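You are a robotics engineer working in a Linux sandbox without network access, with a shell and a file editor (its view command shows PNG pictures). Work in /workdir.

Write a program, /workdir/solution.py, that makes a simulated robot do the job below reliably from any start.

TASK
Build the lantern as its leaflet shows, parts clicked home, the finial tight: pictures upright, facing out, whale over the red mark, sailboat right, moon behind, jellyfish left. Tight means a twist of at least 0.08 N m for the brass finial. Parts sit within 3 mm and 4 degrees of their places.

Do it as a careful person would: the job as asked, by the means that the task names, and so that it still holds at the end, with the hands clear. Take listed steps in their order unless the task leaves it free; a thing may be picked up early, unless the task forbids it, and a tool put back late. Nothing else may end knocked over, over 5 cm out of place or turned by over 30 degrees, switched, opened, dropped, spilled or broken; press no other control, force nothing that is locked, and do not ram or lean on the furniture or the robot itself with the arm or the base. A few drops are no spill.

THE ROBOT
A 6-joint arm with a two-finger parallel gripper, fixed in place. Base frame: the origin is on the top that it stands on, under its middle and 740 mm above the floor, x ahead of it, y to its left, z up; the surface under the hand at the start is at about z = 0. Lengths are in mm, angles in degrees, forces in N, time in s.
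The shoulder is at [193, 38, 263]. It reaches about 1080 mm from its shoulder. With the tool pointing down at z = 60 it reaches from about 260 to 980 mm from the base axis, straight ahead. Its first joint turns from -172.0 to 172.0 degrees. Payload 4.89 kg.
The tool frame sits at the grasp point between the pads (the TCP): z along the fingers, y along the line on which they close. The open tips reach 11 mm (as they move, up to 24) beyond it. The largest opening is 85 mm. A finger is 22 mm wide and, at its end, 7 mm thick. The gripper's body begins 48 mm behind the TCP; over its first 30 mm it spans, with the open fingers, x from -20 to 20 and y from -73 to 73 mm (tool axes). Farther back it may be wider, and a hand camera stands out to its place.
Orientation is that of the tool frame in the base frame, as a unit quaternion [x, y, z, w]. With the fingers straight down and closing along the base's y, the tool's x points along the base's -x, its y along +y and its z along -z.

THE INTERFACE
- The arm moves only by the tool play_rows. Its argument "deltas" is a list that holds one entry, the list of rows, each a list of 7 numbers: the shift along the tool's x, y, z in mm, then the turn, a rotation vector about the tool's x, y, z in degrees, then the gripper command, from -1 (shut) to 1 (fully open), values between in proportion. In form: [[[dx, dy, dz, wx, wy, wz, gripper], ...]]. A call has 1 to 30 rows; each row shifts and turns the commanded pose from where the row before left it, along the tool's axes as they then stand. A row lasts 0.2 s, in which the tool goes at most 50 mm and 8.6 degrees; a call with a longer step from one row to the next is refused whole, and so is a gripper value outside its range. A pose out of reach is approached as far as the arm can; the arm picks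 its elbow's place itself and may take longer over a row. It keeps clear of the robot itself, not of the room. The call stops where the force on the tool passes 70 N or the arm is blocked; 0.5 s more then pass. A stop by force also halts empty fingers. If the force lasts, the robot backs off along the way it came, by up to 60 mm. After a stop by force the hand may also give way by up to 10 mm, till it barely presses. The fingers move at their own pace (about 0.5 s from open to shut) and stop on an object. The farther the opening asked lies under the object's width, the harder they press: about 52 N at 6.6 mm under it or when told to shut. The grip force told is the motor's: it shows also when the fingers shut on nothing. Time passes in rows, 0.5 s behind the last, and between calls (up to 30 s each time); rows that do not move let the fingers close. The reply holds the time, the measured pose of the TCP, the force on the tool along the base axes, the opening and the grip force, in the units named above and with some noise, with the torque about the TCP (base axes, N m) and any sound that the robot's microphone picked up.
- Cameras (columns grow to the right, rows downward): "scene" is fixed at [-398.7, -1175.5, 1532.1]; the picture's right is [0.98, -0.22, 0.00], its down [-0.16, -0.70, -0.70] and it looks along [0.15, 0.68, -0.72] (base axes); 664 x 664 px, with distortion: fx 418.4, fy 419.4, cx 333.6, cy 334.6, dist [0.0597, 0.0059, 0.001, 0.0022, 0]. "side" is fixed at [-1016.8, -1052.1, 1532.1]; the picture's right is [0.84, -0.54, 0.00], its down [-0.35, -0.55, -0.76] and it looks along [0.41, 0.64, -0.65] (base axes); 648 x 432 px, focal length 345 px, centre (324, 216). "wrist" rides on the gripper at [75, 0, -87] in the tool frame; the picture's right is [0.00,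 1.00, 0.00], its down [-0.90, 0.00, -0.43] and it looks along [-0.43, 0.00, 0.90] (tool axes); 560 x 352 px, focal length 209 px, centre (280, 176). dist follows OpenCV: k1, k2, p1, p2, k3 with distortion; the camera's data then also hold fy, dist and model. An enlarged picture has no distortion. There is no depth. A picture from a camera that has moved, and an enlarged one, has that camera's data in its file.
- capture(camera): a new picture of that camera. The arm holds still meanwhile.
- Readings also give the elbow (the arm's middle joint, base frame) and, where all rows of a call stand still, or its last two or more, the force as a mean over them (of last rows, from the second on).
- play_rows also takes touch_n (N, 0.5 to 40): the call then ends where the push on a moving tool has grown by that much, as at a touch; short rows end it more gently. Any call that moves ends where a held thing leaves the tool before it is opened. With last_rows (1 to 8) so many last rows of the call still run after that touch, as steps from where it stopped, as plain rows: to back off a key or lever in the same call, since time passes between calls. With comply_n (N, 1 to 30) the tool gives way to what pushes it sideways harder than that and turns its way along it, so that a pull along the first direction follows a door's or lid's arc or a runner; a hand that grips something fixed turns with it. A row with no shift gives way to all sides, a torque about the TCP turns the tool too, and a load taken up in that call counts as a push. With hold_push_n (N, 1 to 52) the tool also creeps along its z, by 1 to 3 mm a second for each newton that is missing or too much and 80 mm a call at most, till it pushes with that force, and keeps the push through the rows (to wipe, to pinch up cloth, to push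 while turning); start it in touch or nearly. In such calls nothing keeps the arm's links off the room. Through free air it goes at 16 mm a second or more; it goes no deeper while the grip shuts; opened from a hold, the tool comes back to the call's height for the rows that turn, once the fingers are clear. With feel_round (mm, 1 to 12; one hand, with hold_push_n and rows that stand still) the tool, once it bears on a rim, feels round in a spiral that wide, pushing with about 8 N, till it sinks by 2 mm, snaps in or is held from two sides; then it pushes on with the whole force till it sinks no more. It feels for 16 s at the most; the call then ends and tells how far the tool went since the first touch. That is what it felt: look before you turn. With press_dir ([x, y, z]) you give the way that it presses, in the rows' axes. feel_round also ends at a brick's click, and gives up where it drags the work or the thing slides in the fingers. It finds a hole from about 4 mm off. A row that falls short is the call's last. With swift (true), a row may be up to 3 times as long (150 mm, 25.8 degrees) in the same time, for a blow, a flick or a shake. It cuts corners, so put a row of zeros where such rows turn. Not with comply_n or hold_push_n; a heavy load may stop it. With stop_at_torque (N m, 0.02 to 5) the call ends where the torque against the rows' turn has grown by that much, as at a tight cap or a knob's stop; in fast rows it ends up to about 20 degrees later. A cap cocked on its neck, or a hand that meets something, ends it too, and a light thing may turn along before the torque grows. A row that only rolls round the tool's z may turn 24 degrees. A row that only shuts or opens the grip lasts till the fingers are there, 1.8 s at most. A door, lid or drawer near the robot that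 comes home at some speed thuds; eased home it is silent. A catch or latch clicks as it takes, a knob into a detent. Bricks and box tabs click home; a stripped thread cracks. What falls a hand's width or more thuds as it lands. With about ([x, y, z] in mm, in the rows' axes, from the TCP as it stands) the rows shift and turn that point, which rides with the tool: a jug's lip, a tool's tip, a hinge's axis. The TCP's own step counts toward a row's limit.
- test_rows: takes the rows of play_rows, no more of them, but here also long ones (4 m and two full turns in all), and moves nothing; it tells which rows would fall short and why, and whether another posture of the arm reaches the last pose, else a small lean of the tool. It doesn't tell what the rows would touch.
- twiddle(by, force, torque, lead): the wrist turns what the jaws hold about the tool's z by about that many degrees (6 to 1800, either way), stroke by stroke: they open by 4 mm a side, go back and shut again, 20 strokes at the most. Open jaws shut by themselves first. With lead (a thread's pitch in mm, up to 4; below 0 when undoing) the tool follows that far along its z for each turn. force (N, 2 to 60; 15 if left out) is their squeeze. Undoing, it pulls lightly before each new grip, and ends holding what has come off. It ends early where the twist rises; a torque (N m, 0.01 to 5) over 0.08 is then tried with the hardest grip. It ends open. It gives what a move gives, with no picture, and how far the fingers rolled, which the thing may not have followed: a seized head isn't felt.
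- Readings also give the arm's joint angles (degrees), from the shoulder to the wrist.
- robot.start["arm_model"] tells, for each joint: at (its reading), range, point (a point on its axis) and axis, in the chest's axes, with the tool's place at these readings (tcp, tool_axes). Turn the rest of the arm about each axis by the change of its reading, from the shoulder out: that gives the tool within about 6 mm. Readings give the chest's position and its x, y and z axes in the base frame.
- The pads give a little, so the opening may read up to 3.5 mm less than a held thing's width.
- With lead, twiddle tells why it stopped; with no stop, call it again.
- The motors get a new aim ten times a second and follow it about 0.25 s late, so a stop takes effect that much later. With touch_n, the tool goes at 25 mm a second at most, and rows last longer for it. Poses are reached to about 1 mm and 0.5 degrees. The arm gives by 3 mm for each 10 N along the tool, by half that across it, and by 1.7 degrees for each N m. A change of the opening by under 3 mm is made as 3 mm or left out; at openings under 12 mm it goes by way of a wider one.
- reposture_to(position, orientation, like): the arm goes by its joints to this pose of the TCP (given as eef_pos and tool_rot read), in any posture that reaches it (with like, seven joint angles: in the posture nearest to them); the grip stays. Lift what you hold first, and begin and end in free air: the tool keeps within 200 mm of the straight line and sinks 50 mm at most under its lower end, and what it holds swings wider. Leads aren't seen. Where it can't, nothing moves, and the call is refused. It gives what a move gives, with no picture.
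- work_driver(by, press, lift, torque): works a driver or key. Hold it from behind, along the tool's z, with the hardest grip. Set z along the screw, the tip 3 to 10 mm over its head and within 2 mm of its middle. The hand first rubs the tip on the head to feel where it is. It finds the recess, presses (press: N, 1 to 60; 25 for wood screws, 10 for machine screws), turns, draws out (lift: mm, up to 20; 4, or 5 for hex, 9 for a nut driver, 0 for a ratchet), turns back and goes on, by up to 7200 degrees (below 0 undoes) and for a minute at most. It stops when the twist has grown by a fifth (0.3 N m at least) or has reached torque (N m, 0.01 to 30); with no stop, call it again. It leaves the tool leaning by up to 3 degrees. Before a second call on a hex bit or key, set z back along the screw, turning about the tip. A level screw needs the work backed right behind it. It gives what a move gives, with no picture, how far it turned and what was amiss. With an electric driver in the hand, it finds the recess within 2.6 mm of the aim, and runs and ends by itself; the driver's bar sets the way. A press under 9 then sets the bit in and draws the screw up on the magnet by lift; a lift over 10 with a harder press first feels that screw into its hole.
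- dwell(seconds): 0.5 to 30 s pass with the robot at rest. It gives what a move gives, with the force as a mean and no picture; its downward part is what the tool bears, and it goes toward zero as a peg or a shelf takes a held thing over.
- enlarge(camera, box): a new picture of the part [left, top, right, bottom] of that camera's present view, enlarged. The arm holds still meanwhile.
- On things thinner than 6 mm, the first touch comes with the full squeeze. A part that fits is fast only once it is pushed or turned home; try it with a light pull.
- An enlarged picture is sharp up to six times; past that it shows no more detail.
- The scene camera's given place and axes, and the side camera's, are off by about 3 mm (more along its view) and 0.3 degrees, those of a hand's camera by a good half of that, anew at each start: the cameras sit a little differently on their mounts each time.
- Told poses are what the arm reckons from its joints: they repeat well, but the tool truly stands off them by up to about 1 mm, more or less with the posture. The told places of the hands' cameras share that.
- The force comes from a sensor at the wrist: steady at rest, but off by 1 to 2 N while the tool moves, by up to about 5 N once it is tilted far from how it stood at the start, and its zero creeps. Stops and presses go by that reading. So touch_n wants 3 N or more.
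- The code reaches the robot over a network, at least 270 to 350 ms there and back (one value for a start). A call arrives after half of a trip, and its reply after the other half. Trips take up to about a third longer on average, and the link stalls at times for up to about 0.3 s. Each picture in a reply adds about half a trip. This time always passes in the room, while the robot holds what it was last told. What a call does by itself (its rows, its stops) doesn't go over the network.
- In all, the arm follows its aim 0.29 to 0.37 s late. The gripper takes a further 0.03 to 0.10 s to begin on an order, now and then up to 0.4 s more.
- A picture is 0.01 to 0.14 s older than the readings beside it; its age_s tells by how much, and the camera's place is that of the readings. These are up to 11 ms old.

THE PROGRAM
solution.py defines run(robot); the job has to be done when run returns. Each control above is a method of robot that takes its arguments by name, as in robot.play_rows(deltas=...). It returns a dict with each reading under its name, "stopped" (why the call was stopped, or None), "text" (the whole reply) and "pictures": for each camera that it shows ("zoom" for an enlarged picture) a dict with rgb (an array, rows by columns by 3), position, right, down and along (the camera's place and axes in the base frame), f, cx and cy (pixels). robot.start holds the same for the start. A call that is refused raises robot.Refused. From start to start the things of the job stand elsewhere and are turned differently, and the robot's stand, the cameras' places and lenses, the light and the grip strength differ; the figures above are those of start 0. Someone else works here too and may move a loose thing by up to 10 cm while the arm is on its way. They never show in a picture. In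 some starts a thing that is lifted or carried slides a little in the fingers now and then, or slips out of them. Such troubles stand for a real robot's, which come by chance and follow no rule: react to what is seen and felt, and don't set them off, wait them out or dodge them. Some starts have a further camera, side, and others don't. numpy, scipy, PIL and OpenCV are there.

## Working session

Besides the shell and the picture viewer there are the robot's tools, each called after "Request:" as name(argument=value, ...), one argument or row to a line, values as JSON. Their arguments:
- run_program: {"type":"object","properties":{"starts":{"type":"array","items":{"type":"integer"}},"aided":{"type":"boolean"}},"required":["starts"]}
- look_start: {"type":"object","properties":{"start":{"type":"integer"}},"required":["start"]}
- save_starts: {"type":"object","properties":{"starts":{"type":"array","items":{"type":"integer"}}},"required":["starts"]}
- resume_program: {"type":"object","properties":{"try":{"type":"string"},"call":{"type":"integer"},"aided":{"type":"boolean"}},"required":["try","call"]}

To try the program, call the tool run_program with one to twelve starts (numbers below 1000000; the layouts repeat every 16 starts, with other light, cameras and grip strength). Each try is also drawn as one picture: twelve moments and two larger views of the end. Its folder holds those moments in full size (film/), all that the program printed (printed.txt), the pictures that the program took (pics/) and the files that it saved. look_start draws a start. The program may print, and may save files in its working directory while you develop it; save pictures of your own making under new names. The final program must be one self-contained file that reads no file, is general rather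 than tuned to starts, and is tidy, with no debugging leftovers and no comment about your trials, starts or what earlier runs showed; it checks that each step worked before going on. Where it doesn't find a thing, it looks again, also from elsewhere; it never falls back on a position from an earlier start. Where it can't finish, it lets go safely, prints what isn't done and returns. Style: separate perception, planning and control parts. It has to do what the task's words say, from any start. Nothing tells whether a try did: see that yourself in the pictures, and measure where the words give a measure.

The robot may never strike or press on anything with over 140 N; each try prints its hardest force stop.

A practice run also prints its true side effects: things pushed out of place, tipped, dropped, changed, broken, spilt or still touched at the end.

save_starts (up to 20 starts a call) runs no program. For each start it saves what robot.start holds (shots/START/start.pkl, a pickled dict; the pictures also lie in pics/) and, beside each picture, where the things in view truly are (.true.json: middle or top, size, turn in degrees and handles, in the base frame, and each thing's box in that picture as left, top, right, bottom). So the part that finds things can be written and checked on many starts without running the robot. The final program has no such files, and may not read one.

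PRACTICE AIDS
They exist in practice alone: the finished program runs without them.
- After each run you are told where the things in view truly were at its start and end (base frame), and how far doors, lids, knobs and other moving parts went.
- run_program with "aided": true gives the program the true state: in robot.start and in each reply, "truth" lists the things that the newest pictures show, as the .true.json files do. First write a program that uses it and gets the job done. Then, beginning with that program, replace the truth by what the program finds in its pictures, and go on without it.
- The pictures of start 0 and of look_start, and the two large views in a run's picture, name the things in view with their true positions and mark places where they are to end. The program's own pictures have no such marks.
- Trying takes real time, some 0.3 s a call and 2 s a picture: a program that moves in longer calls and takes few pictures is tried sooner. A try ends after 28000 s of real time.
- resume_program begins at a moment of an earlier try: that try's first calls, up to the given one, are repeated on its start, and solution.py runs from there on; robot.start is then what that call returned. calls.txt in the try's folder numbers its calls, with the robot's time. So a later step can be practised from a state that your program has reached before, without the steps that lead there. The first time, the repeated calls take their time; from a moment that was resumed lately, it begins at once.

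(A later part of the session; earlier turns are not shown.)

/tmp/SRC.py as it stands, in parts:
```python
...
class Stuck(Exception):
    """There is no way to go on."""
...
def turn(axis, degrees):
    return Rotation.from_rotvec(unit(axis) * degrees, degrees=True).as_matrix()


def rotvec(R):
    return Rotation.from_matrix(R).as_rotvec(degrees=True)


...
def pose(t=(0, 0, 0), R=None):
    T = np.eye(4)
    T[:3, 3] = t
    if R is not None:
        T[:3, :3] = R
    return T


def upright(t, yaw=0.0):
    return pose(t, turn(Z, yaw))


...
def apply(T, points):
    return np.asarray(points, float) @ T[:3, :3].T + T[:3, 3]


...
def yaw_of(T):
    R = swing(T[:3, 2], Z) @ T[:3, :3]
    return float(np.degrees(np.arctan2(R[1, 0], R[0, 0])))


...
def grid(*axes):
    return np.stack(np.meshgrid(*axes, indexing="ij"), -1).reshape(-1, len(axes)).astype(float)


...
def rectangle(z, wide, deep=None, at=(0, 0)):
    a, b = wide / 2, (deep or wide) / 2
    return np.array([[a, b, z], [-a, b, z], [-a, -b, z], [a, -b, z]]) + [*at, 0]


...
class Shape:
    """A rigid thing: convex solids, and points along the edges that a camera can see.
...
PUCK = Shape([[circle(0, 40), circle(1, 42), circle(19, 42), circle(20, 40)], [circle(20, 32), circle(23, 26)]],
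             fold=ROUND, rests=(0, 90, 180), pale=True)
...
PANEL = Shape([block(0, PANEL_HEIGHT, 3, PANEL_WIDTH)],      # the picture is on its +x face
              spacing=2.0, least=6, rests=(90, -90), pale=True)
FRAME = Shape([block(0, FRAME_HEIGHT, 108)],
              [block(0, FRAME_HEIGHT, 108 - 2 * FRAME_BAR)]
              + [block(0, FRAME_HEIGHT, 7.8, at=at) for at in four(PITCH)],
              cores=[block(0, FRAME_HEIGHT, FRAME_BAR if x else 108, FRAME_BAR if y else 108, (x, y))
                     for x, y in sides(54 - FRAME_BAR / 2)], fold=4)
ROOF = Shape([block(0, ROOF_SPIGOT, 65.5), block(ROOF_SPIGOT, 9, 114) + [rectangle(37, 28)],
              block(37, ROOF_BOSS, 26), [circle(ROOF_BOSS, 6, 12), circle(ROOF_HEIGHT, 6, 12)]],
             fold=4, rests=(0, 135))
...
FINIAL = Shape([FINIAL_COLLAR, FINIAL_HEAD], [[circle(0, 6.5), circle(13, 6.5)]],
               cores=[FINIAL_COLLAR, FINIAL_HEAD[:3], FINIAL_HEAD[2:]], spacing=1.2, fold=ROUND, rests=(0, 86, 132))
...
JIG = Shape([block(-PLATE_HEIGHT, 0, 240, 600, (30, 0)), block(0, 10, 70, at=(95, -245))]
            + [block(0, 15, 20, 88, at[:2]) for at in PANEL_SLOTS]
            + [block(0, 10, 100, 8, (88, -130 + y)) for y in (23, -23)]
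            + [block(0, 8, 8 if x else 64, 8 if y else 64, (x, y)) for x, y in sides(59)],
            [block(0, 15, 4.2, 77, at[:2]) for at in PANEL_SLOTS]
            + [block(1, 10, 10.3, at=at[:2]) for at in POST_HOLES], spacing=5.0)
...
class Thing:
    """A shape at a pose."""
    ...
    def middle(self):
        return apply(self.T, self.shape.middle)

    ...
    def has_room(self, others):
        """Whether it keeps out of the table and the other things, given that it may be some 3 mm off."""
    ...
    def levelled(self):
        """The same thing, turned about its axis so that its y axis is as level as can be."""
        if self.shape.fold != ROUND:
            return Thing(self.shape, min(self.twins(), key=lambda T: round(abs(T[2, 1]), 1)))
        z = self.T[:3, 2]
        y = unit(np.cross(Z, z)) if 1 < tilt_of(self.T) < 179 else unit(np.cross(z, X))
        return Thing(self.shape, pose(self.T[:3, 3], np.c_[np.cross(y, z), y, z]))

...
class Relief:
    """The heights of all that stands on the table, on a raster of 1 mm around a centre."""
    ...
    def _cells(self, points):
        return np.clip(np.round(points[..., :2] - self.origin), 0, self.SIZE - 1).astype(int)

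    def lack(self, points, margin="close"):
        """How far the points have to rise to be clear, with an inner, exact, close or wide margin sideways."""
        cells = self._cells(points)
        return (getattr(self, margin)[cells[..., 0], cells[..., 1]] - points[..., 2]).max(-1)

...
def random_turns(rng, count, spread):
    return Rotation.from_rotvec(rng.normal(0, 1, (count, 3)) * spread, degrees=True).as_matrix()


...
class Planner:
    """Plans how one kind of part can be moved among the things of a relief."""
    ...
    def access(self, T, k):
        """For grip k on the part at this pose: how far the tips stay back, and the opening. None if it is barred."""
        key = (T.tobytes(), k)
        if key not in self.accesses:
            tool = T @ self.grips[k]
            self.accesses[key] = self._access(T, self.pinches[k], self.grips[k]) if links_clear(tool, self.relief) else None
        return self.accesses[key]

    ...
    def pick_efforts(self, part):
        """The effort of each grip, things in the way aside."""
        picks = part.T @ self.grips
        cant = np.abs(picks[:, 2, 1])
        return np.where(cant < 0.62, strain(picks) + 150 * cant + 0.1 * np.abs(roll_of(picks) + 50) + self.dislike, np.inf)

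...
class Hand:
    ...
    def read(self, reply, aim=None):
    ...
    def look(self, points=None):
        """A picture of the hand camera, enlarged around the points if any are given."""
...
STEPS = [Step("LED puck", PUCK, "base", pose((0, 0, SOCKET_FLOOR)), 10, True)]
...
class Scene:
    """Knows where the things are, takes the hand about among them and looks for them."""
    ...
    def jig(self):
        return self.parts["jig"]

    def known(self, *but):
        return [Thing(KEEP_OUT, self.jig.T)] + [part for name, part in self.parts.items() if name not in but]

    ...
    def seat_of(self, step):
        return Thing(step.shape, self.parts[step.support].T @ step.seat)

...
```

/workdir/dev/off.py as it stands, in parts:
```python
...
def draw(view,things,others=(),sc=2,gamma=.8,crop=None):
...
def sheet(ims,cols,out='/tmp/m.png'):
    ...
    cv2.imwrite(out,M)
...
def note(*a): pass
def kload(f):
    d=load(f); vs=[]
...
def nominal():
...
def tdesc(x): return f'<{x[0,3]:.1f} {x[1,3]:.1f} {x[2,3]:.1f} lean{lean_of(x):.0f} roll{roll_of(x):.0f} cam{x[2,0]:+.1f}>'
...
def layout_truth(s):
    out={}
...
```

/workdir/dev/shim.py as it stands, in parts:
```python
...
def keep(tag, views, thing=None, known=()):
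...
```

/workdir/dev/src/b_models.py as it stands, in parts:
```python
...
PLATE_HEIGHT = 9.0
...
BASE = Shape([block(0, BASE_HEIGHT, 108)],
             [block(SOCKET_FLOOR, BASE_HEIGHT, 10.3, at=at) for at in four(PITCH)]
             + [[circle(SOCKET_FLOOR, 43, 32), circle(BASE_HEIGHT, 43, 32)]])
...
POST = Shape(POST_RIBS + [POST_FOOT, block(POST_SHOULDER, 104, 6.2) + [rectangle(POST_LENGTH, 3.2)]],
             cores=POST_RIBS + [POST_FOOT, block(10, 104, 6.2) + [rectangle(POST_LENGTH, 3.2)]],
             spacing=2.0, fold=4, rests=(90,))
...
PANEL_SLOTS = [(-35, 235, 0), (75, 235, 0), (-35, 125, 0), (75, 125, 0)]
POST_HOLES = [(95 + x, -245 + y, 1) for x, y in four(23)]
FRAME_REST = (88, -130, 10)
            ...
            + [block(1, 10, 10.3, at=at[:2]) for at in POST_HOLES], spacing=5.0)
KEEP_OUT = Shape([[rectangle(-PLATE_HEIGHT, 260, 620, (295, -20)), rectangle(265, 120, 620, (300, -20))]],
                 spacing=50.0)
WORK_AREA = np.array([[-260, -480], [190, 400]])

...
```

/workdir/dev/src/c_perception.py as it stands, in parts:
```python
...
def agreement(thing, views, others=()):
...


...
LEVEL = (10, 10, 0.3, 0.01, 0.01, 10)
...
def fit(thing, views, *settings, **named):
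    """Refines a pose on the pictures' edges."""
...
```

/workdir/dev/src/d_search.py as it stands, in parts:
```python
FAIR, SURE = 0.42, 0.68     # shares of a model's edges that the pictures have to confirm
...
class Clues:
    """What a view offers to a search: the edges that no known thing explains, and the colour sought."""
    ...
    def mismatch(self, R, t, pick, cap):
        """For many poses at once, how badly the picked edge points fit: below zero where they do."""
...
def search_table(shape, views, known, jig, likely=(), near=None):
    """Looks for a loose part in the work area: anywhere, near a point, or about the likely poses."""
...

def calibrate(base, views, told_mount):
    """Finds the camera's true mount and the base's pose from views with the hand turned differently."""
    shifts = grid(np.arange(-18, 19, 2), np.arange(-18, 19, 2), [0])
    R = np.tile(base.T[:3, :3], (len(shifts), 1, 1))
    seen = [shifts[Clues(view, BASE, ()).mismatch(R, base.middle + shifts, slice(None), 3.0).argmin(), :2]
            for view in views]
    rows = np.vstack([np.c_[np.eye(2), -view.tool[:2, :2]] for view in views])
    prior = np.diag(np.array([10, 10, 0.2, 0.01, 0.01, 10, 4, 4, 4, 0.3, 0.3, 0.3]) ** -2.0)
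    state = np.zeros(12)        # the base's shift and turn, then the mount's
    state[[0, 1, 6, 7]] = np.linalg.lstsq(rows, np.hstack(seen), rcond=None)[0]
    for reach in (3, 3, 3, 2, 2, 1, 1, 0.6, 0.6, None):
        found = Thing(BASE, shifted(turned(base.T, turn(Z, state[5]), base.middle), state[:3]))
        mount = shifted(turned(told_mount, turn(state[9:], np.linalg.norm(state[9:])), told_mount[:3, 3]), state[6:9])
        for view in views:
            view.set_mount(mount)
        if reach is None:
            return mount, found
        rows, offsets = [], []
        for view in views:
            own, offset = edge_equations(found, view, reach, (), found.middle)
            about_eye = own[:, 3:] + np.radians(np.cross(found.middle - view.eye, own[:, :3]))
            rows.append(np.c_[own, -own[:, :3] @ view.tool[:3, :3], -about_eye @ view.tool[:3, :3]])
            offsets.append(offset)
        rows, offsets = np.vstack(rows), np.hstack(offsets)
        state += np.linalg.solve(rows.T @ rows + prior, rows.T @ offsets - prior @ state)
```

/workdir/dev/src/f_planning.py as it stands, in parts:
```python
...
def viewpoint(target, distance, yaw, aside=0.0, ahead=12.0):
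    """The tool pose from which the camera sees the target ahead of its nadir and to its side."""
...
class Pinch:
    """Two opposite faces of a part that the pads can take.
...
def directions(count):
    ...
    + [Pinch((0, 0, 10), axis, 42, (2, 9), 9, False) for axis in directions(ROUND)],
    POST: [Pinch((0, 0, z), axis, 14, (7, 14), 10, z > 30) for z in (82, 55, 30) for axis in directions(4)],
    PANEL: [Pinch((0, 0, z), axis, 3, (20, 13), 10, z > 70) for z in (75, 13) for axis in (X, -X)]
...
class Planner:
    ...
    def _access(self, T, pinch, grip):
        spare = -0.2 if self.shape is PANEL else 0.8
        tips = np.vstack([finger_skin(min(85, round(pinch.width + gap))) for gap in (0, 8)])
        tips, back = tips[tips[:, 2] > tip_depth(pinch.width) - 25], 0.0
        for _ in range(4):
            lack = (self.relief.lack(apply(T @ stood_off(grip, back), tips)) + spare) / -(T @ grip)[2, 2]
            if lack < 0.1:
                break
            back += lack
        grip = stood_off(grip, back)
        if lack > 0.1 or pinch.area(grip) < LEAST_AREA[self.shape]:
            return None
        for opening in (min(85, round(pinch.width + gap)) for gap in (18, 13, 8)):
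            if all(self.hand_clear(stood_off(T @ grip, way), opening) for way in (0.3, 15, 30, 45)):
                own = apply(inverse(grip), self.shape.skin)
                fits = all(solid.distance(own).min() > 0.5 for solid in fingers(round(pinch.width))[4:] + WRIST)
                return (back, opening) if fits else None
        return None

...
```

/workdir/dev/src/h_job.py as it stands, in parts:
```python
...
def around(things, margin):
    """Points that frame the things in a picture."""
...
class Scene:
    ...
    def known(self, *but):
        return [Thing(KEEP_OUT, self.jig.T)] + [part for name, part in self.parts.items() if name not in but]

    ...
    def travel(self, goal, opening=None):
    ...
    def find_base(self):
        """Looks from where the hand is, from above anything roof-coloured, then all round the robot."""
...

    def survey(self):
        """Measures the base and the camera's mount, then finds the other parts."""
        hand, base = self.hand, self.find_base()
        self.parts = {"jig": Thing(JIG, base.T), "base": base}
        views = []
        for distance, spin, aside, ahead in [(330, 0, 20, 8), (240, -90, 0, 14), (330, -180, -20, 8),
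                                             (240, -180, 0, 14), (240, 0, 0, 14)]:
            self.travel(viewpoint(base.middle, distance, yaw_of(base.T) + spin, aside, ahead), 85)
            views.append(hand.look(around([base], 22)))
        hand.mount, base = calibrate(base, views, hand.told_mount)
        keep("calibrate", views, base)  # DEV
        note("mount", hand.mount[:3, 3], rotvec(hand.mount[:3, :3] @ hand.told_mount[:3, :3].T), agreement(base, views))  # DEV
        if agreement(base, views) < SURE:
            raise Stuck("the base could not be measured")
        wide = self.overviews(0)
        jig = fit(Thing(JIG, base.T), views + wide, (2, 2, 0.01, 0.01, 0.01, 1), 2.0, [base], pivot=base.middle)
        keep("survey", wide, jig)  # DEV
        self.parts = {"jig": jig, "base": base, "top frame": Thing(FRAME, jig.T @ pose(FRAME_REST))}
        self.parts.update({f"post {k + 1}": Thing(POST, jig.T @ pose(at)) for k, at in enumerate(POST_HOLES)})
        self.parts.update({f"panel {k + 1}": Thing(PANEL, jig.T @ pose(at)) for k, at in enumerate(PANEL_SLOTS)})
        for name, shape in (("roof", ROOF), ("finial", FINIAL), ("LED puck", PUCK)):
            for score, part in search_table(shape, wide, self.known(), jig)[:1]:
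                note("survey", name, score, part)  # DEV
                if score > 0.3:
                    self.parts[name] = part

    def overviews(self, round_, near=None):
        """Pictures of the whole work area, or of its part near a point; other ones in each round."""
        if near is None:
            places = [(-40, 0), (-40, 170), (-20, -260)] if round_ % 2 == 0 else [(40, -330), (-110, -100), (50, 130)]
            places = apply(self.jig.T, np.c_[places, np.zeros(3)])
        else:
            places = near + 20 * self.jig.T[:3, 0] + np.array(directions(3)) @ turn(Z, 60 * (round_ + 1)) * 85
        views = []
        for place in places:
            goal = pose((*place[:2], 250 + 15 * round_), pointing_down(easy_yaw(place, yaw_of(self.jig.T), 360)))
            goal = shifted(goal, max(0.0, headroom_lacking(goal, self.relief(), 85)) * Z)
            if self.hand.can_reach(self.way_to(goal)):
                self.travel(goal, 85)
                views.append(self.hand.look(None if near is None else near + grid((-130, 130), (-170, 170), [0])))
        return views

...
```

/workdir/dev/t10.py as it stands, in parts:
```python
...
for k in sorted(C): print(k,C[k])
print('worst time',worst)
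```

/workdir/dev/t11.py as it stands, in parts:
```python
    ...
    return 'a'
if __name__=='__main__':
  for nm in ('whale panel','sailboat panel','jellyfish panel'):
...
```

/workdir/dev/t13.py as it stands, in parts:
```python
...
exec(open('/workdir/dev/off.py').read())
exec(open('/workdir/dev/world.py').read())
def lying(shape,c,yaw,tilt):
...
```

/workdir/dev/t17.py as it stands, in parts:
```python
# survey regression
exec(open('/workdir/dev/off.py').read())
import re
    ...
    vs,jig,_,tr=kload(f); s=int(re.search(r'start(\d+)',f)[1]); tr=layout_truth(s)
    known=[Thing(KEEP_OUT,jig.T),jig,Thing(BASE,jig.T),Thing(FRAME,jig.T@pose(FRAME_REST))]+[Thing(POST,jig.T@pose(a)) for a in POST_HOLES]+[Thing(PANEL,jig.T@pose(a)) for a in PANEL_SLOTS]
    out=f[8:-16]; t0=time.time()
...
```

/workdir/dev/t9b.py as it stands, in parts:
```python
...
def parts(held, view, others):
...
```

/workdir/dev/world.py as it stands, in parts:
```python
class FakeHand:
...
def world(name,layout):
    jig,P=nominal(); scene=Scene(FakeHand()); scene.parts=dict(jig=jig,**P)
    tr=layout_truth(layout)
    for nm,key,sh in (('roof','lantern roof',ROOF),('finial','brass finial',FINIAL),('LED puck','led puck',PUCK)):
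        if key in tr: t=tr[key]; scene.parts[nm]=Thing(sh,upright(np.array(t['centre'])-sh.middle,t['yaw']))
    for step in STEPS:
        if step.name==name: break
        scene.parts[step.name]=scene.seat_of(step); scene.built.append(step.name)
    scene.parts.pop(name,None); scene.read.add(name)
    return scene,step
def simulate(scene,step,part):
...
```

```bash
cd /workdir/runs; grep -h '^mount' 01[467]*/log.txt; grep -v '^      \.' 017_start8/log.txt | cut -c1-170 | sed -n '1,/STEP post 2/p' | head -70
```

```text
mount (77.26 -0.15 -89.57) (0.04 -0.37 -0.09) 0.90
mount (75.66 1.51 -88.31) (0.01 0.01 -0.13) 0.89
mount (74.45 1.18 -89.87) (0.09 -0.25 -0.10) 0.84
mount (74.25 0.56 -86.29) (-0.10 -0.01 -0.39) 0.91
mount (76.28 -0.60 -84.58) (0.01 -0.11 0.07) 0.82
mount (74.81 -0.27 -87.95) (0.26 0.04 -0.09) 0.89
mount (73.18 1.77 -87.46) (0.17 -0.14 0.14) 0.87
mount (73.67 -0.56 -87.43) (0.07 0.10 0.15) 0.54
mount (74.34 2.32 -85.03) (0.01 0.04 0.20) 0.91
mount (73.44 1.46 -86.15) (-0.20 0.22 -0.09) 0.89
mount (77.18 -0.33 -89.51) (0.01 -0.36 -0.10) 0.89
mount (74.90 -0.34 -87.96) (0.25 0.03 -0.13) 0.89
mount (79.09 -0.76 -87.38) (0.05 -0.11 0.06) 0.86
mount (73.13 1.51 -86.28) (-0.18 0.28 -0.12) 0.85
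mount (75.02 0.35 -90.93) (-0.08 -0.22 0.09) 0.90
mount (75.77 -0.43 -88.71) (0.09 -0.08 0.03) 0.91
mount (78.97 -0.79 -87.36) (0.05 -0.09 0.03) 0.88
mount (74.51 -0.03 -93.18) (-0.00 0.06 -0.32) 0.80
find base 0.75 [234.8 -491.6 17.8 y-0.2 t0.0]
   truth lantern base [235.0, -490.0, 18.0] -90.00 0 # 1
mount (74.51 -0.03 -93.18) (-0.00 0.06 -0.32) 0.80
survey roof 0.75 [207.2 -771.5 43.1 y6.6 t0.7]
survey finial 0.65 [223.8 -673.5 18.7 y-78.2 t136.4]
survey LED puck 0.79 [149.9 -640.9 19.0 y-48.8 t175.9]
examine LED puck 0.79 [151.2 -639.5 20.6 y-77.6 t0.0] guess [149.9 -640.9 19.0 y-48.8 t175.9]
   truth led puck [150.0, -638.0, 21.0] -102.00 0 # 3
STEP LED puck error 170.27 0.00
carry LED puck [235.3 -491.7 28.3 y0.1 t0.0] tool <235.3 -491.7 49.8 lean0 roll-40>
pick LED puck 0.71 [151.1 -639.5 20.7 y-0.0 t0.0] tool <151.2 -639.5 42.1 lean0 roll-49> 60
   truth led puck [150.0, -638.0, 21.0] -102.00 0 # 4
INJECTED DROP at <235.4 -491.7 73.9 lean0 roll-40>
TROUBLE LED puck <<run_path>.Thing object at 0x7fa9bb293cb0>
DROPPED LED puck [235.7 -491.9 51.8 y-0.0 t0.3]
   truth led puck [236.0, -490.0, 29.0] -95.00 0 # 5
search LED puck 0.60 [235.3 -492.2 29.9 y-175.0 t1.6] 0.60 [235.3 -492.2 29.9 y-175.8 t1.7] 0.59 [235.4 -492.2 29.8 y-174.9 t1.2]
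support base 0.49 [235.7 -491.6 17.8 y0.1 t0.0] by (0.37 0.12 0.01)
examine LED puck 0.68 [236.0 -491.9 30.2 y-179.2 t1.7] guess [235.3 -492.2 29.9 y-175.0 t1.6]
   truth led puck [236.0, -490.0, 29.0] -95.00 0 # 6
STEP LED puck error 1.89 1.65
support base 0.58 [235.8 -491.4 17.8 y-0.1 t0.0] by (0.10 0.18 0.01)
examine LED puck 0.63 [235.7 -491.4 28.4 y-0.1 t0.0] guess [236.0 -491.9 30.2 y-179.2 t1.7]
   truth led puck [235.0, -490.0, 28.0] -95.00 0 # 7
STEP LED puck error 0.09 0.00
examine post 1 0.87 [354.8 -713.3 63.3 y-0.0 t0.3] guess [353.9 -713.5 62.8 y0.1 t0.0]
   truth grooved post [353.0, -712.0, 63.0] -90.00 0 # 8
STEP post 1 error 274.23 0.35
carry post 1 [276.9 -450.5 69.8 y-0.1 t0.0] tool <276.9 -450.5 112.9 lean0 roll-80>
pick post 1 0.89 [354.8 -713.2 63.3 y0.0 t0.4] tool <355.0 -713.1 106.3 lean0 roll-77> 32
   truth grooved post [353.0, -712.0, 63.0] -90.00 0 # 9
INJECTED DROP at <276.8 -450.5 137.0 lean0 roll-80>
TROUBLE post 1 <<run_path>.Thing object at 0x7fa9bb2934d0>
DROPPED post 1 [277.5 -449.9 93.2 y-0.1 t0.1]
   truth grooved post [276.0, -449.0, 71.0] -89.00 0 # 10
search post 1 0.73 [276.9 -450.9 71.2 y2.3 t0.4] 0.73 [276.9 -450.9 71.3 y92.2 t0.4] 0.71 [276.9 -450.9 73.6 y92.2 t0.5]
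support base 0.59 [235.6 -491.8 17.8 y-0.1 t0.0] by (-0.23 -0.45 0.00)
examine post 1 0.83 [277.0 -451.0 71.9 y0.9 t0.5] guess [276.9 -450.9 71.2 y2.3 t0.4]
   truth grooved post [276.0, -449.0, 71.0] -89.00 0 # 11
STEP post 1 error 2.10 1.07
support base 0.65 [235.4 -492.1 17.8 y-0.1 t0.0] by (-0.18 -0.20 0.01)
examine post 1 0.76 [276.7 -450.8 70.1 y0.5 t0.0] guess [277.0 -451.0 71.9 y0.9 t0.5]
   truth grooved post [276.0, -449.0, 70.0] -89.00 0 # 12
STEP post 1 error 0.45 0.58
examine post 2 0.86 [354.9 -760.0 63.2 y0.1 t0.5] guess [354.0 -759.5 62.8 y0.1 t0.0]
   truth grooved post [353.0, -758.0, 63.0] -90.00 0 # 13
STEP post 2 error 240.16 0.51
```

```bash
cd /workdir/dev; cat > t18.py <<'EOF'
# offline coverage of the planner for parts that fell near their way
exec(open('/workdir/dev/off.py').read())
import collections
exec(open('/workdir/dev/world.py').read())
def settle(shape,relief,xy,R,rng):
    skin=shape.skin-shape.middle
    def z(R,xy): return relief.lack(skin@np.swapaxes(R,-1,-2)+np.concatenate([xy,0*xy[...,:1]],-1)[...,None,:],'exact')
    best=z(R,xy)
    for it in range(60):
        s=6*0.95**it; Rs=random_turns(rng,40,(s,s,s*.2))@R; xs=xy+rng.normal(0,s*.15,(40,2)); zs=z(Rs,xs)+0.3*np.linalg.norm(xs-xy,axis=1); k=zs.argmin()
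        if zs[k]<best: R,xy,best=Rs[k],xs[k],z(Rs[k],xs[k])
    return Thing(shape,pose(np.r_[xy,best]-R@shape.middle,R))
def case(name,seed):
    rng=np.random.default_rng(seed)
    nm=name if name not in('post','panel') else rng.choice([s.name for s in STEPS if name in s.name])
    layout=int(rng.integers(16)); scene,step=world(nm,layout); jig,P=nominal()
    home=P[nm].middle if nm in P else np.array(layout_truth(layout)[{'finial':'brass finial','LED puck':'led puck','roof':'lantern roof'}[nm]]['centre'])
    relief=Relief(list(scene.parts.values()),jig.middle)
    while True:
        f=0 if rng.random()<.35 else rng.random(); a=rng.uniform(0,6.28); yaw=rng.uniform(0,360); r=rng.uniform(20,80)
        if f==0 and step.shape is PANEL: side=rng.integers(2); a=side*np.pi+rng.normal(0,.2); r=rng.uniform(45,65); yaw=180*side+rng.normal(0,12)
        xy=(home+f*(scene.seat_of(step).middle-home))[:2]+r*np.array([np.cos(a),np.sin(a)])
        R=turn(Z,yaw)@turn(Y,rng.choice(step.shape.rests if step.shape is not ROOF else (0,)))
        part=settle(step.shape,relief,xy,R,rng)
        if part.middle[2]<62 and apply(part.T,step.shape.corners)[:,0].max()<420 and part.has_room(scene.known()): return scene,step,part
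if __name__=='__main__':
    name=sys.argv[1]; C=collections.Counter(); worst=0; bad=[]
    for seed in (range(int(sys.argv[2]),int(sys.argv[3])) if sys.argv[2]!='only' else map(int,sys.argv[3:])):
        scene,step,part=case(name,seed)
        t0=time.time(); chain=simulate(scene,step,part); worst=max(worst,time.time()-t0); C[chain]+=1
        if chain.endswith('X'): print(seed,step.name,np.round(part.middle),'axis',part.T[:3,2].round(2),'y',part.T[:3,1].round(2),chain,flush=True); bad.append(seed)
    print(dict(C.most_common()),'failed',len(bad),*bad,'worst time',round(worst))
EOF
export OMP_NUM_THREADS=1 OPENBLAS_NUM_THREADS=1
timeout 570 python3 t18.py panel 0 70 > /tmp/o1 2>&1 & timeout 570 python3 t18.py post 0 70 > /tmp/o2 2>&1; wait; cat /tmp/o1 /tmp/o2
```

```text
11 whale panel [ 262. -384.   18.] axis [-0.23 -0.97 -0.  ] y [-0.95  0.22 -0.21] X
14 whale panel [ 231. -476.   49.] axis [-0.63 -0.73 -0.26] y [ 0.78 -0.61 -0.14] X
24 sailboat panel [ 244. -479.   52.] axis [-0.47  0.87  0.12] y [ 0.72  0.46 -0.52] X
35 whale panel [ 222. -479.   40.] axis [0.7  0.72 0.  ] y [-0.68  0.66 -0.3 ] X
40 moon panel [ 344. -455.   14.] axis [ 0.39  0.92 -0.04] y [ 0.92 -0.39 -0.08] X
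{'lF': 24, 'lBF': 18, 'F': 10, 'X': 5, 'dlBF': 3, 'dF': 3, 'dlF': 2, 'dBF': 1, 'RF': 1, 'HF': 1, 'ddlBF': 1, 'BF': 1} failed 5 11 14 24 35 40 worst time 3
1 post 2 [ 389. -739.   14.] axis [-0.31  0.94  0.13] y [-0.87 -0.34  0.36] X
6 post 2 [ 302. -696.   28.] axis [-0.78 -0.59 -0.2 ] y [-0.26  0.01  0.97] X
23 post 1 [ 400. -630.    7.] axis [-0.18 -0.98  0.  ] y [-0.  0. -1.] X
28 post 3 [ 263. -508.   34.] axis [ 0.86  0.5  -0.  ] y [ 0. -0.  1.] X
42 post 1 [ 341. -743.   26.] axis [-0.21 -0.98  0.  ] y [ 0.98 -0.21  0.  ] X
56 post 2 [ 405. -764.    7.] axis [-0.16 -0.99  0.  ] y [ 0.99 -0.16  0.  ] X
{'F': 33, 'lF': 20, 'X': 6, 'dF': 4, 'HF': 2, 'llF': 2, 'lHF': 1, 'dlF': 1, 'dllF': 1} failed 6 1 6 23 28 42 56 worst time 2
```

```bash
cd /workdir/dev; cat > t19.py <<'EOF'
# replays the plan for a saved examine
exec(open('/workdir/dev/t13.py').read())
def from_k(f,nm):
    vs,th,known,tr=kload(f); scene=Scene(FakeHand())
    scene.parts={'jig':known[1],'base':known[2]}
    for i,k in enumerate(known[3:]): scene.parts[{FRAME:'top frame',ROOF:'roof'}.get(k.shape,str(i))]=k
    scene.read.add(nm); step=[s for s in STEPS if s.name==nm][0]
    return scene,step,th
def why(scene,step,part):
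    pl=Planner(step.shape,scene.relief(step.name)); part=part.levelled(); e=pl.pick_efforts(part)
    ks=np.flatnonzero(np.isfinite(e)); print('feasible for arm',len(ks),'accessible',[(int(pl.pinches[k].centre[2]),tdesc(part.T@pl.grips[k])) for k in ks if pl.access(part.T,k)][:6])
def top(scene,part,name):
    r=scene.relief(name); own=Relief([part],scene.jig.middle); im=cv2.applyColorMap(np.clip(np.sqrt(r.exact)*20,0,255).astype(np.uint8),cv2.COLORMAP_VIRIDIS); im[own.exact>0]=(0,0,255)
    c=r._cells(part.middle); return cv2.resize(im[c[0]-130:c[0]+130,c[1]-130:c[1]+130][::-1,::-1],None,fx=1.4,fy=1.4)
if __name__=='x' and len(sys.argv)>1 and sys.argv[1]=='run':
    ims=[]
    for f,nm in (('../runs/017_start13/k030_examine_post_3.pkl','post 3'),(sorted(glob.glob('../runs/017_start5/k*examine_sailboat*'))[-1],'sailboat panel')):
        scene,step,part=from_k(f,nm); why(scene,step,part); print(simulate(scene,step,part)); ims.append(top(scene,part,nm))
    exec(open('t18.py').read().split("exec(open('/workdir/dev/world.py').read())")[1])
    for name,seeds in (('panel',(11,14,40)),('post',(1,6,28,42))):
        for seed in seeds:
            scene,step,part=case(name,seed); why(scene,step,part); ims.append(top(scene,part,step.name))
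    sheet(ims,3)
EOF
python3 t19.py run
```

```text
feasible for arm 80 accessible []
X
feasible for arm 116 accessible []
X
feasible for arm 100 accessible []
feasible for arm 114 accessible []
feasible for arm 120 accessible []
feasible for arm 44 accessible []
feasible for arm 90 accessible [(30, '<321.4 -678.7 45.6 lean18 roll-111 cam+0.3>'), (30, '<323.2 -677.6 44.9 lean26 roll-109 cam+0.4>')]
feasible for arm 84 accessible []
feasible for arm 64 accessible []
```

View /tmp/m.png

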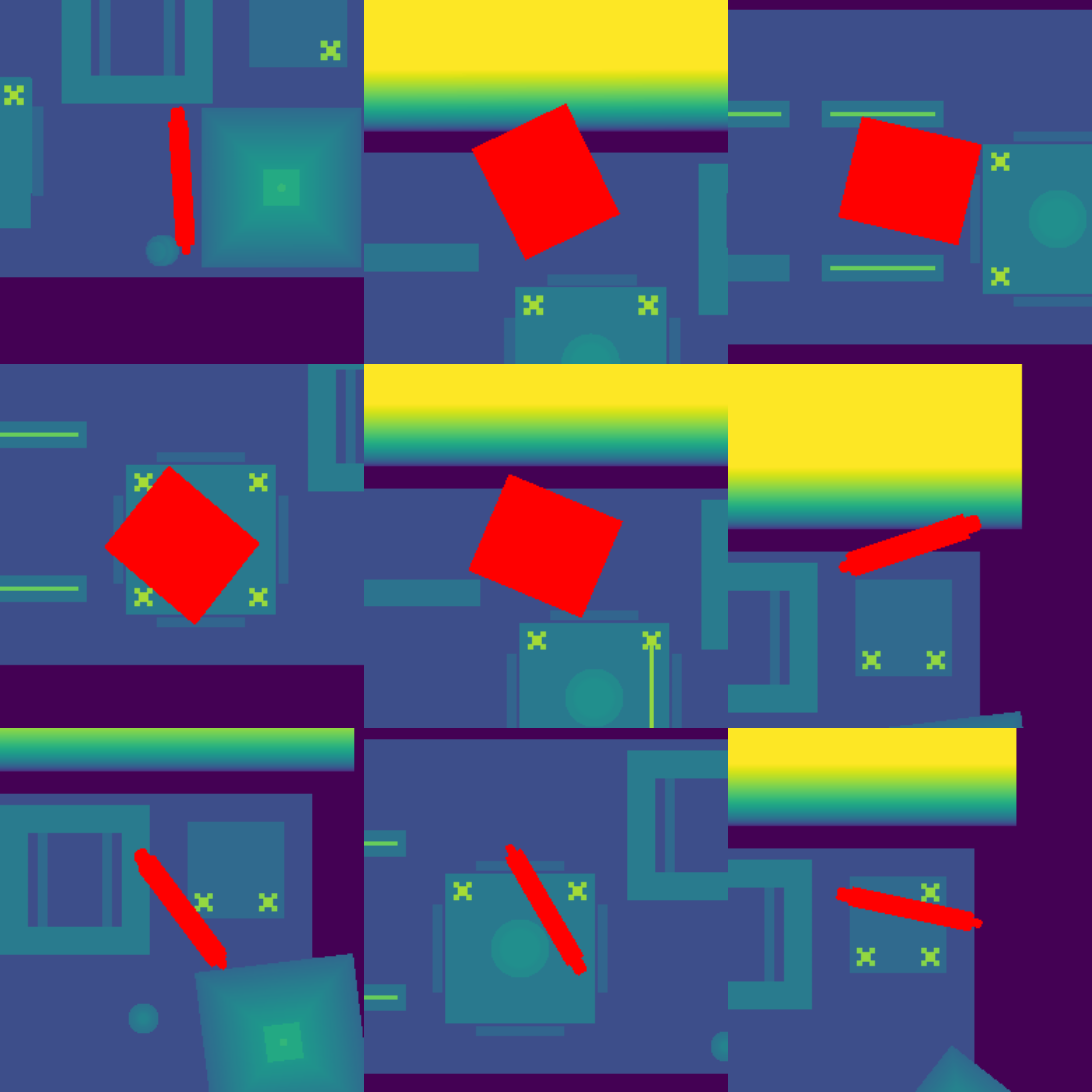

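```bash
cd /workdir/dev; cat > t15.py <<'EOF'
exec(open('/workdir/dev/off.py').read())
import re
LEAF=Shape([[rectangle(0,193,420),rectangle(265,2,420)]],spacing=6.0)
ims=[]
for f in ['../runs/014_start3/k002_survey.pkl','../runs/017_start8/k002_survey.pkl']:
    vs,jig,_,tr=kload(f); s=int(re.search(r'start(\d+)',f)[1]); t=layout_truth(s)['lantern leaflet']; print(t)
    th=Thing(LEAF,upright((*t['centre'][:2],0),t['yaw']+90))
    for v in vs: ims.append(draw(v,[th],[],sc=1))
sheet(ims,2)
EOF
python3 t15.py
```

```text
{'name': 'lantern leaflet', 'centre': [534.0, -531.0, 133.0], 'size': [420.0, 193.0, 265.0], 'yaw': -99.0, 'tilt': 0, 'foot_top_z': [0.0, 265.0], 'box': [474, 337, 584, 450]}
{'name': 'lantern leaflet', 'centre': [563.0, -478.0, 133.0], 'size': [420.0, 193.0, 265.0], 'yaw': -89.0, 'tilt': 0, 'foot_top_z': [0.0, 265.0], 'box': [472, 342, 598, 470]}
```

View /tmp/m.png

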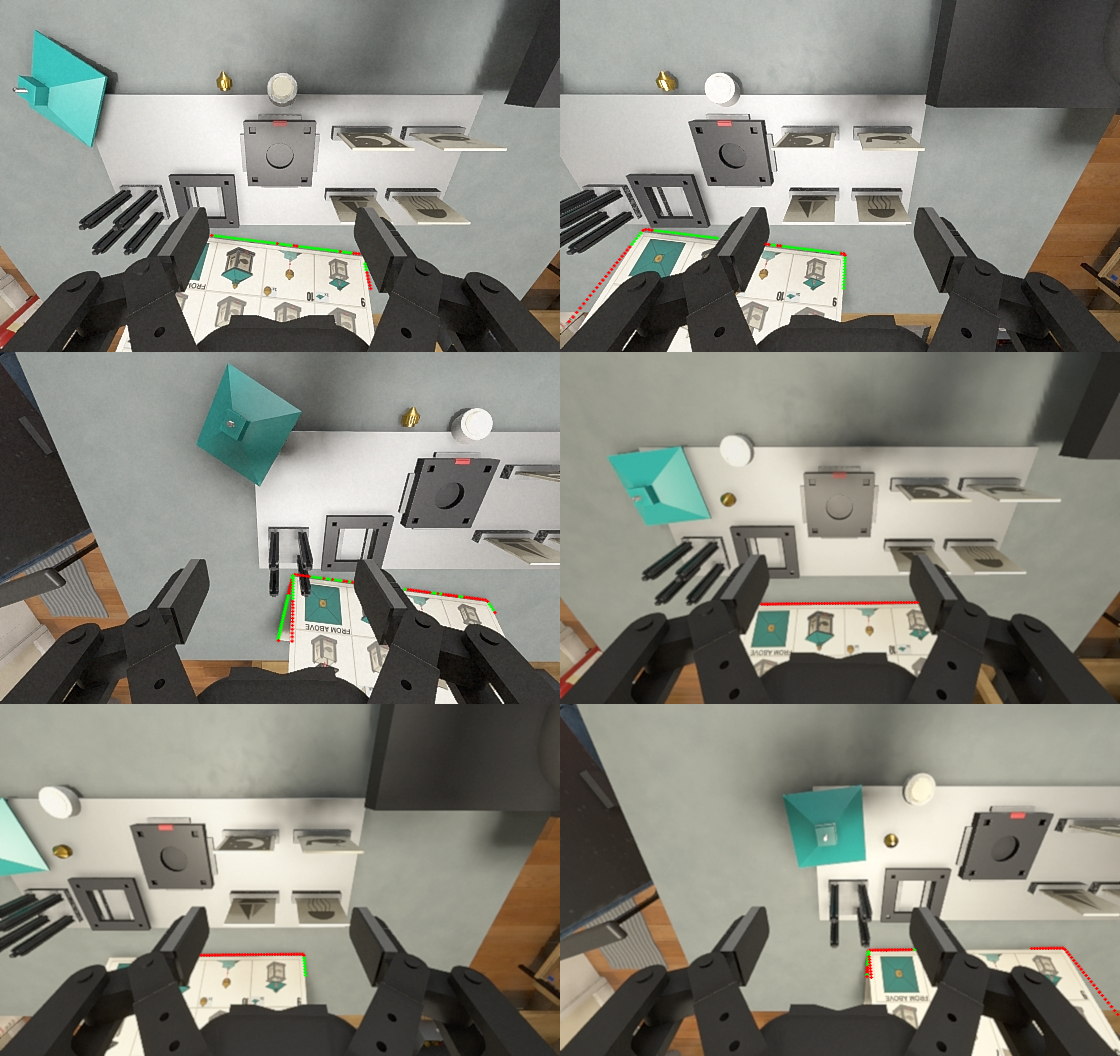

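```bash
cd /workdir/dev; cat > t15.py <<'EOF'
exec(open('/workdir/dev/off.py').read())
import re
fs=['../runs/014_start3/k002_survey.pkl','../runs/017_start8/k002_survey.pkl','../runs/014_start0/k002_survey.pkl','../runs/017_start10/k002_survey.pkl']
D=[kload(f) for f in fs]
for top in (0,10,20,25,30,35,40,50):
    LEAF=Shape([[rectangle(0,193,420),rectangle(265,2,420,(top,0))]],spacing=6.0); out=[]
    for f,(vs,jig,_,tr) in zip(fs,D):
        t=layout_truth(int(re.search(r'start(\d+)',f)[1]))['lantern leaflet']
        th=fit(Thing(LEAF,upright((*t['centre'][:2],0),t['yaw']+90)),vs,LEVEL,5.0); out.append((round(agreement(th,vs),2),*np.round(th.T[:2,3]-t['centre'][:2]).astype(int).tolist()))
    print(top,out)
EOF
python3 t15.py | sed 's/np.float64//g'
```

```text
Traceback (most recent call last):
  File "/workdir/dev/t15.py", line 8, in <module>
    t=layout_truth(int(re.search(r'start(\d+)',f)[1]))['lantern leaflet']
      ~~~~~~~~~~~~~~~~~~~~~~~~~~~~~~~~~~~~~~~~~~~~~~~~^^^^^^^^^^^^^^^^^^^
KeyError: 'lantern leaflet'
```

```bash
cd /workdir/dev; sed -i "s#,'../runs/017_start10/k002_survey.pkl'\]#,'../runs/017_start5/k002_survey.pkl']#" t15.py; python3 t15.py | sed 's/np.float64//g'
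```

```text
0 [((0.81), 7, -1), ((0.82), 4, -2), ((0.88), 7, 1), ((0.84), 6, 2)]
10 [((0.85), 7, -1), ((0.82), 4, -2), ((0.89), 7, 1), ((0.88), 6, 2)]
20 [((0.84), 7, -1), ((0.82), 4, -2), ((0.77), 4, -1), ((0.89), 6, 2)]
25 [((0.85), 7, -1), ((0.82), 4, -2), ((0.78), 4, -1), ((0.88), 6, 2)]
30 [((0.85), 7, -1), ((0.83), 4, -2), ((0.79), 4, -1), ((0.88), 6, 3)]
35 [((0.85), 7, -1), ((0.84), 4, -2), ((0.8), 4, -1), ((0.88), 6, 3)]
40 [((0.85), 7, -1), ((0.86), 4, -2), ((0.77), 4, -1), ((0.87), 6, 3)]
50 [((0.86), 7, -1), ((0.91), 4, -1), ((0.84), 0, 0), ((0.86), 6, 3)]
```

```bash
cd /workdir/dev; python3 - <<'EOF'
import cv2,numpy as np,glob
ims=[]
for s in (0,3,8):
    im=cv2.imread(glob.glob(f'/workdir/shots/{s}/pics/*scene.png')[0]); ims.append(cv2.resize(im[310:490,440:620],None,fx=2.4,fy=2.4,interpolation=cv2.INTER_CUBIC))
cv2.imwrite('/tmp/m.png',np.hstack(ims))
EOF
```

```text
(no output)
```

View /tmp/m.png

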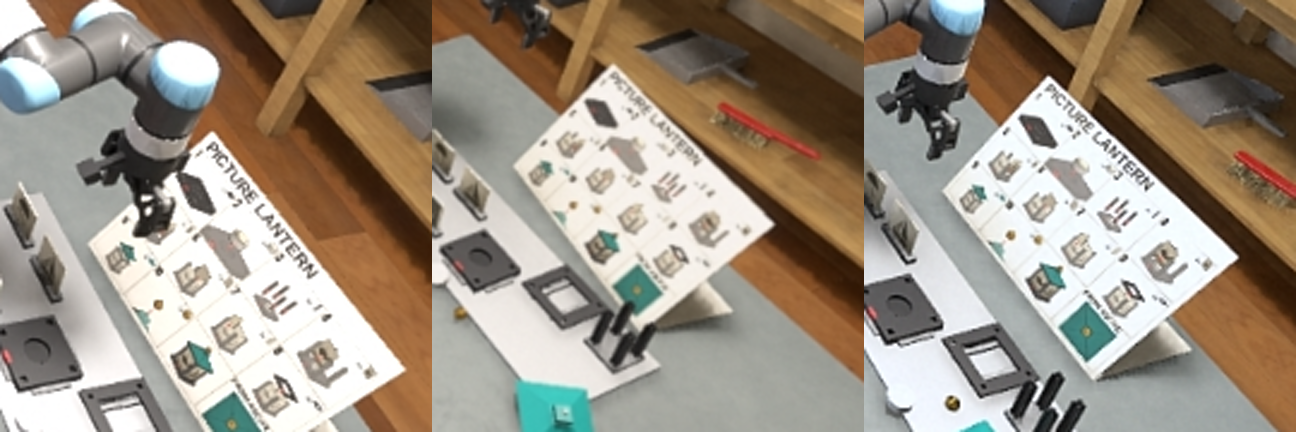

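```bash
cd /workdir/dev; sed -i "s/for top in (0,10,20,25,30,35,40,50)/for top in (60,70,80,88,95)/" t15.py; python3 t15.py | sed 's/np.float64//g'
```

```text
60 [((0.85), 7, -1), ((0.8), 4, 2), ((0.82), -1, 1), ((0.88), 6, 3)]
70 [((0.85), 7, -1), ((0.86), 4, 5), ((0.79), 0, 0), ((0.88), 6, 3)]
80 [((0.86), 7, 0), ((0.88), 4, -1), ((0.8), 0, 0), ((0.88), 6, 4)]
88 [((0.88), 7, 0), ((0.88), 4, -1), ((0.82), 0, 0), ((0.88), 6, 4)]
95 [((0.87), 7, 0), ((0.88), 4, -1), ((0.8), 0, 0), ((0.87), 6, 4)]
```

```bash
cd /workdir/dev; python3 - <<'EOF'
p='src/b_models.py'; s=open(p).read()
old=s[s.index("KEEP_OUT = Shape("):s.index("WORK_AREA =")]
new='''LEAFLET = Shape([[rectangle(0, 185, 420, (92.5, 0)), rectangle(265, 2, 420, (184, 0))]], spacing=6.0)
KEEP_OUT = Shape([[rectangle(0, 230, 450, (101, 0)), rectangle(265, 76, 450, (178, 0))]], spacing=50.0)  # around it
BEHIND_JIG = pose((179, -20, -PLATE_HEIGHT))
'''
s=s.replace(old,new)
s=s.replace("WORK_AREA = np.array([[-260, -480], [190, 400]])","WORK_AREA = np.array([[-260, -480], [260, 400]])")
open(p,'w').write(s)
p='src/d_search.py'; s=open(p).read()
s=s.replace('''def calibrate(''','''def search_leaflet(views, known, jig):
    """Looks for the leaflet behind the jig. Returns its agreement and pose."""
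    clues, poses = [Clues(view, LEAFLET, known) for view in views], grid(range(-20, 120, 4), range(-120, 121, 6), range(-15, 16))
    R = jig.T[:3, :3] @ Rotation.from_rotvec(poses[:, 2:] * Z, degrees=True).as_matrix()
    t = apply(jig.T @ BEHIND_JIG, poses * (1, 1, 0)) + R @ LEAFLET.middle
    front = np.flatnonzero((LEAFLET.first[:, 0] < -0.5) | (LEAFLET.second[:, 0] < -0.5))[::2]
    best = sum(c.mismatch(R, t, front, 8.0) for c in clues).argmin()
    leaflet = fit(Thing(LEAFLET, pose(t[best] - R[best] @ LEAFLET.middle, R[best])), views, LEVEL, 3.0, known)
    return agreement(leaflet, views, known), leaflet


def calibrate(''')
open(p,'w').write(s)
EOF
cat > t20.py <<'EOF'
exec(open('/workdir/dev/off.py').read())
import re
for f in sorted(glob.glob('../runs/01[47]*/k002_survey.pkl')):
    vs,jig,_,tr=kload(f); s=int(re.search(r'start(\d+)',f)[1]); t=layout_truth(s).get('lantern leaflet')
    known=[jig,Thing(BASE,jig.T),Thing(FRAME,jig.T@pose(FRAME_REST))]+[Thing(POST,jig.T@pose(a)) for a in POST_HOLES]+[Thing(PANEL,jig.T@pose(a)) for a in PANEL_SLOTS]
    t0=time.time(); sc,l=search_leaflet(vs,known,jig); print(f[8:-16],round(sc,2),apply(l.T,(96,0,0)).round(),round(yaw_of(l.T)-90,1),t and (t['centre'],t['yaw']),round(time.time()-t0,1))
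EOF
python3 t20.py
```

```text
014_start0 0.83 [ 530. -505.    0.] -87.0 ([524.0, -514.0, 133.0], -87.0) 2.6
014_start1 0.88 [ 531. -440.    0.] -89.4 None 2.4
014_start11 0.86 [ 530. -503.   -0.] -93.2 ([523.0, -504.0, 133.0], -93.0) 2.4
014_start12 0.89 [ 554. -431.    0.] -92.1 ([548.0, -434.0, 133.0], -92.0) 2.4
014_start14 0.87 [ 522. -482.    0.] -91.2 None 2.5
014_start3 0.89 [ 541. -531.    0.] -99.0 ([534.0, -531.0, 133.0], -99.0) 2.5
014_start4 0.78 [ 535. -593.    0.] -81.6 ([529.0, -590.0, 133.0], -82.0) 3.2
014_start5 0.89 [ 522. -437.    0.] -86.9 ([513.0, -439.0, 133.0], -87.0) 2.4
014_start7 0.87 [ 542. -489.    0.] -94.1 None 2.4
014_start9 0.9 [ 514. -538.    0.] -89.4 None 3.3
017_start10 0.87 [ 526. -458.   -0.] -87.7 None 2.9
017_start13 0.92 [ 560. -513.    0.] -87.7 ([555.0, -514.0, 133.0], -88.0) 3.2
017_start5 0.89 [ 518. -435.    0.] -86.7 ([513.0, -439.0, 133.0], -87.0) 2.4
017_start8 0.84 [ 567. -472.   -0.] -89.2 ([563.0, -478.0, 133.0], -89.0) 2.4
```

```bash
cd /workdir/dev; python3 - <<'EOF'
p='src/d_search.py'; s=open(p).read()
s=s.replace('''    clues, poses = [Clues(view, LEAFLET, known) for view in views], grid(range(-20, 120, 4), range(-120, 121, 6), range(-15, 16))
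''','''    clues = [Clues(view, LEAFLET, known) for view in views]
    poses = grid(range(-20, 140, 4), range(-150, 151, 7), range(-16, 17))
''')
open(p,'w').write(s)
p='src/h_job.py'; s=open(p).read()
s=s.replace('''        return [Thing(KEEP_OUT, self.jig.T)] + [part for name, part in self.parts.items() if name not in but]''','''        return [part for name, part in self.parts.items() if name not in but]''')
old=s[s.index("    def survey(self):"):s.index("    def overviews(self")]
new='''    def measure_base(self, base):
        """Measures the base and the camera's mount from all round. Returns the base and the pictures."""
        hand, views = self.hand, []
        for round_ in range(3):
            self.parts = {"leaflet": Thing(KEEP_OUT, base.T @ BEHIND_JIG), "jig": Thing(JIG, base.T), "base": base}
            for distance, spin, aside, ahead in [(330, 0, 20, 8), (240, -90, 0, 14), (330, -180, -20, 8),
                                                 (240, -180, 0, 14), (240, 0, 0, 14)]:
                self.travel(viewpoint(base.middle, distance - 20 * round_, yaw_of(base.T) + spin, aside, ahead), 85)
                views = views[-4:] + [hand.look(around([base], 22))]
            hand.mount, base = calibrate(base, views, hand.told_mount)
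            keep("calibrate", views, base)  # DEV
            note("mount", hand.mount[:3, 3], rotvec(hand.mount[:3, :3] @ hand.told_mount[:3, :3].T), agreement(base, views))  # DEV
            if agreement(base, views) > SURE - 0.06 * round_:
                return base, views
        raise Stuck("the base could not be measured")

    def survey(self):
        """Finds the base in its jig, the leaflet and the parts."""
        base, views = self.measure_base(self.find_base())
        wide = self.overviews(0)
        jig = fit(Thing(JIG, base.T), views + wide, (2, 2, 0.01, 0.01, 0.01, 1), 2.0, [base], pivot=base.middle)
        keep("survey", wide, jig)  # DEV
        self.parts.update({"jig": jig, "base": base, "top frame": Thing(FRAME, jig.T @ pose(FRAME_REST))})
        self.parts.update({f"post {k + 1}": Thing(POST, jig.T @ pose(at)) for k, at in enumerate(POST_HOLES)})
        self.parts.update({f"panel {k + 1}": Thing(PANEL, jig.T @ pose(at)) for k, at in enumerate(PANEL_SLOTS)})
        score, leaflet = search_leaflet(wide, self.known("leaflet"), jig)
        note("leaflet", score, leaflet)  # DEV
        if score > SURE:
            self.parts["leaflet"] = Thing(KEEP_OUT, leaflet.T)
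        for name, shape in (("roof", ROOF), ("finial", FINIAL), ("LED puck", PUCK)):
            for score, part in search_table(shape, wide, self.known(), jig)[:1]:
                note("survey", name, score, part)  # DEV
                if score > 0.3:
                    self.parts[name] = part

'''
s=s.replace(old,new)
open(p,'w').write(s)
p='src/f_planning.py'; s=open(p).read()
s=s.replace("for z in (82, 55, 30) for axis in directions(4)]","for z in (82, 68, 55, 42, 93, 28, 16)\n           for axis in directions(4)]")
s=s.replace("Pinch((0, 0, z), axis, 14, (7, 14), 10, z > 30)","Pinch((0, 0, z), axis, 14, (7, min(14, 96 - z, z - 10)), 10, 30 < z < 90)")
s=s.replace("for gap in (18, 13, 8)):","for gap in (18, 13, 8, 5)):")
s=s.replace("for gap in (0, 8)])","for gap in (0, 5)])")
open(p,'w').write(s)
p='world.py'; s=open(p).read()
s=s.replace("    tr=layout_truth(layout)\n","    tr=layout_truth(layout); t=tr.get('lantern leaflet',dict(centre=[520,-490],yaw=-90))\n    scene.parts['leaflet']=Thing(KEEP_OUT,upright((*t['centre'][:2],0),t['yaw']+90)@pose((-90,0,0)))\n")
open(p,'w').write(s)
p='t18.py'; s=open(p).read()
s=s.replace("[:,0].max()<420 and","[:,0].max()<450 and")
open(p,'w').write(s)
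p='t17.py'; s=open(p).read()
s=s.replace("Thing(KEEP_OUT,jig.T)","Thing(KEEP_OUT,jig.T@BEHIND_JIG)")
open(p,'w').write(s)
EOF
export OMP_NUM_THREADS=1 OPENBLAS_NUM_THREADS=1
timeout 570 python3 t18.py panel 0 140 > /tmp/o1 2>&1 & timeout 570 python3 t18.py post 0 140 > /tmp/o2 2>&1; wait; cat /tmp/o1 /tmp/o2
```

```text
11 whale panel [ 262. -384.   18.] axis [-0.23 -0.97 -0.  ] y [-0.95  0.22 -0.21] X
14 whale panel [ 231. -476.   49.] axis [-0.63 -0.73 -0.26] y [ 0.78 -0.61 -0.14] X
24 sailboat panel [ 244. -479.   52.] axis [-0.47  0.87  0.12] y [ 0.72  0.46 -0.52] X
35 whale panel [ 222. -479.   40.] axis [0.7  0.72 0.  ] y [-0.68  0.66 -0.3 ] X
97 whale panel [ 259. -386.   20.] axis [ 0.31  0.95 -0.03] y [-0.93  0.3  -0.22] X
{'lF': 50, 'lBF': 32, 'F': 29, 'dF': 6, 'X': 5, 'BF': 4, 'dlF': 4, 'HF': 3, 'lRF': 3, 'ddlF': 1, 'dddlBF': 1, 'dHF': 1, 'dlBF': 1} failed 5 11 14 24 35 97 worst time 5
6 post 2 [ 302. -696.   28.] axis [-0.78 -0.59 -0.2 ] y [-0.26  0.01  0.97] X
27 post 1 [ 403. -657.    7.] axis [0.02 1.   0.  ] y [-0.06  0.   -1.  ] X
28 post 3 [ 263. -508.   34.] axis [ 0.86  0.5  -0.  ] y [ 0. -0.  1.] X
100 post 4 [ 327. -683.   23.] axis [ 0.99 -0.05 -0.12] y [0.13 0.46 0.88] X
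{'F': 82, 'lF': 41, 'llF': 5, 'X': 4, 'dF': 3, 'dlF': 3, 'HF': 1, 'lHF': 1} failed 4 6 27 28 100 worst time 10
```

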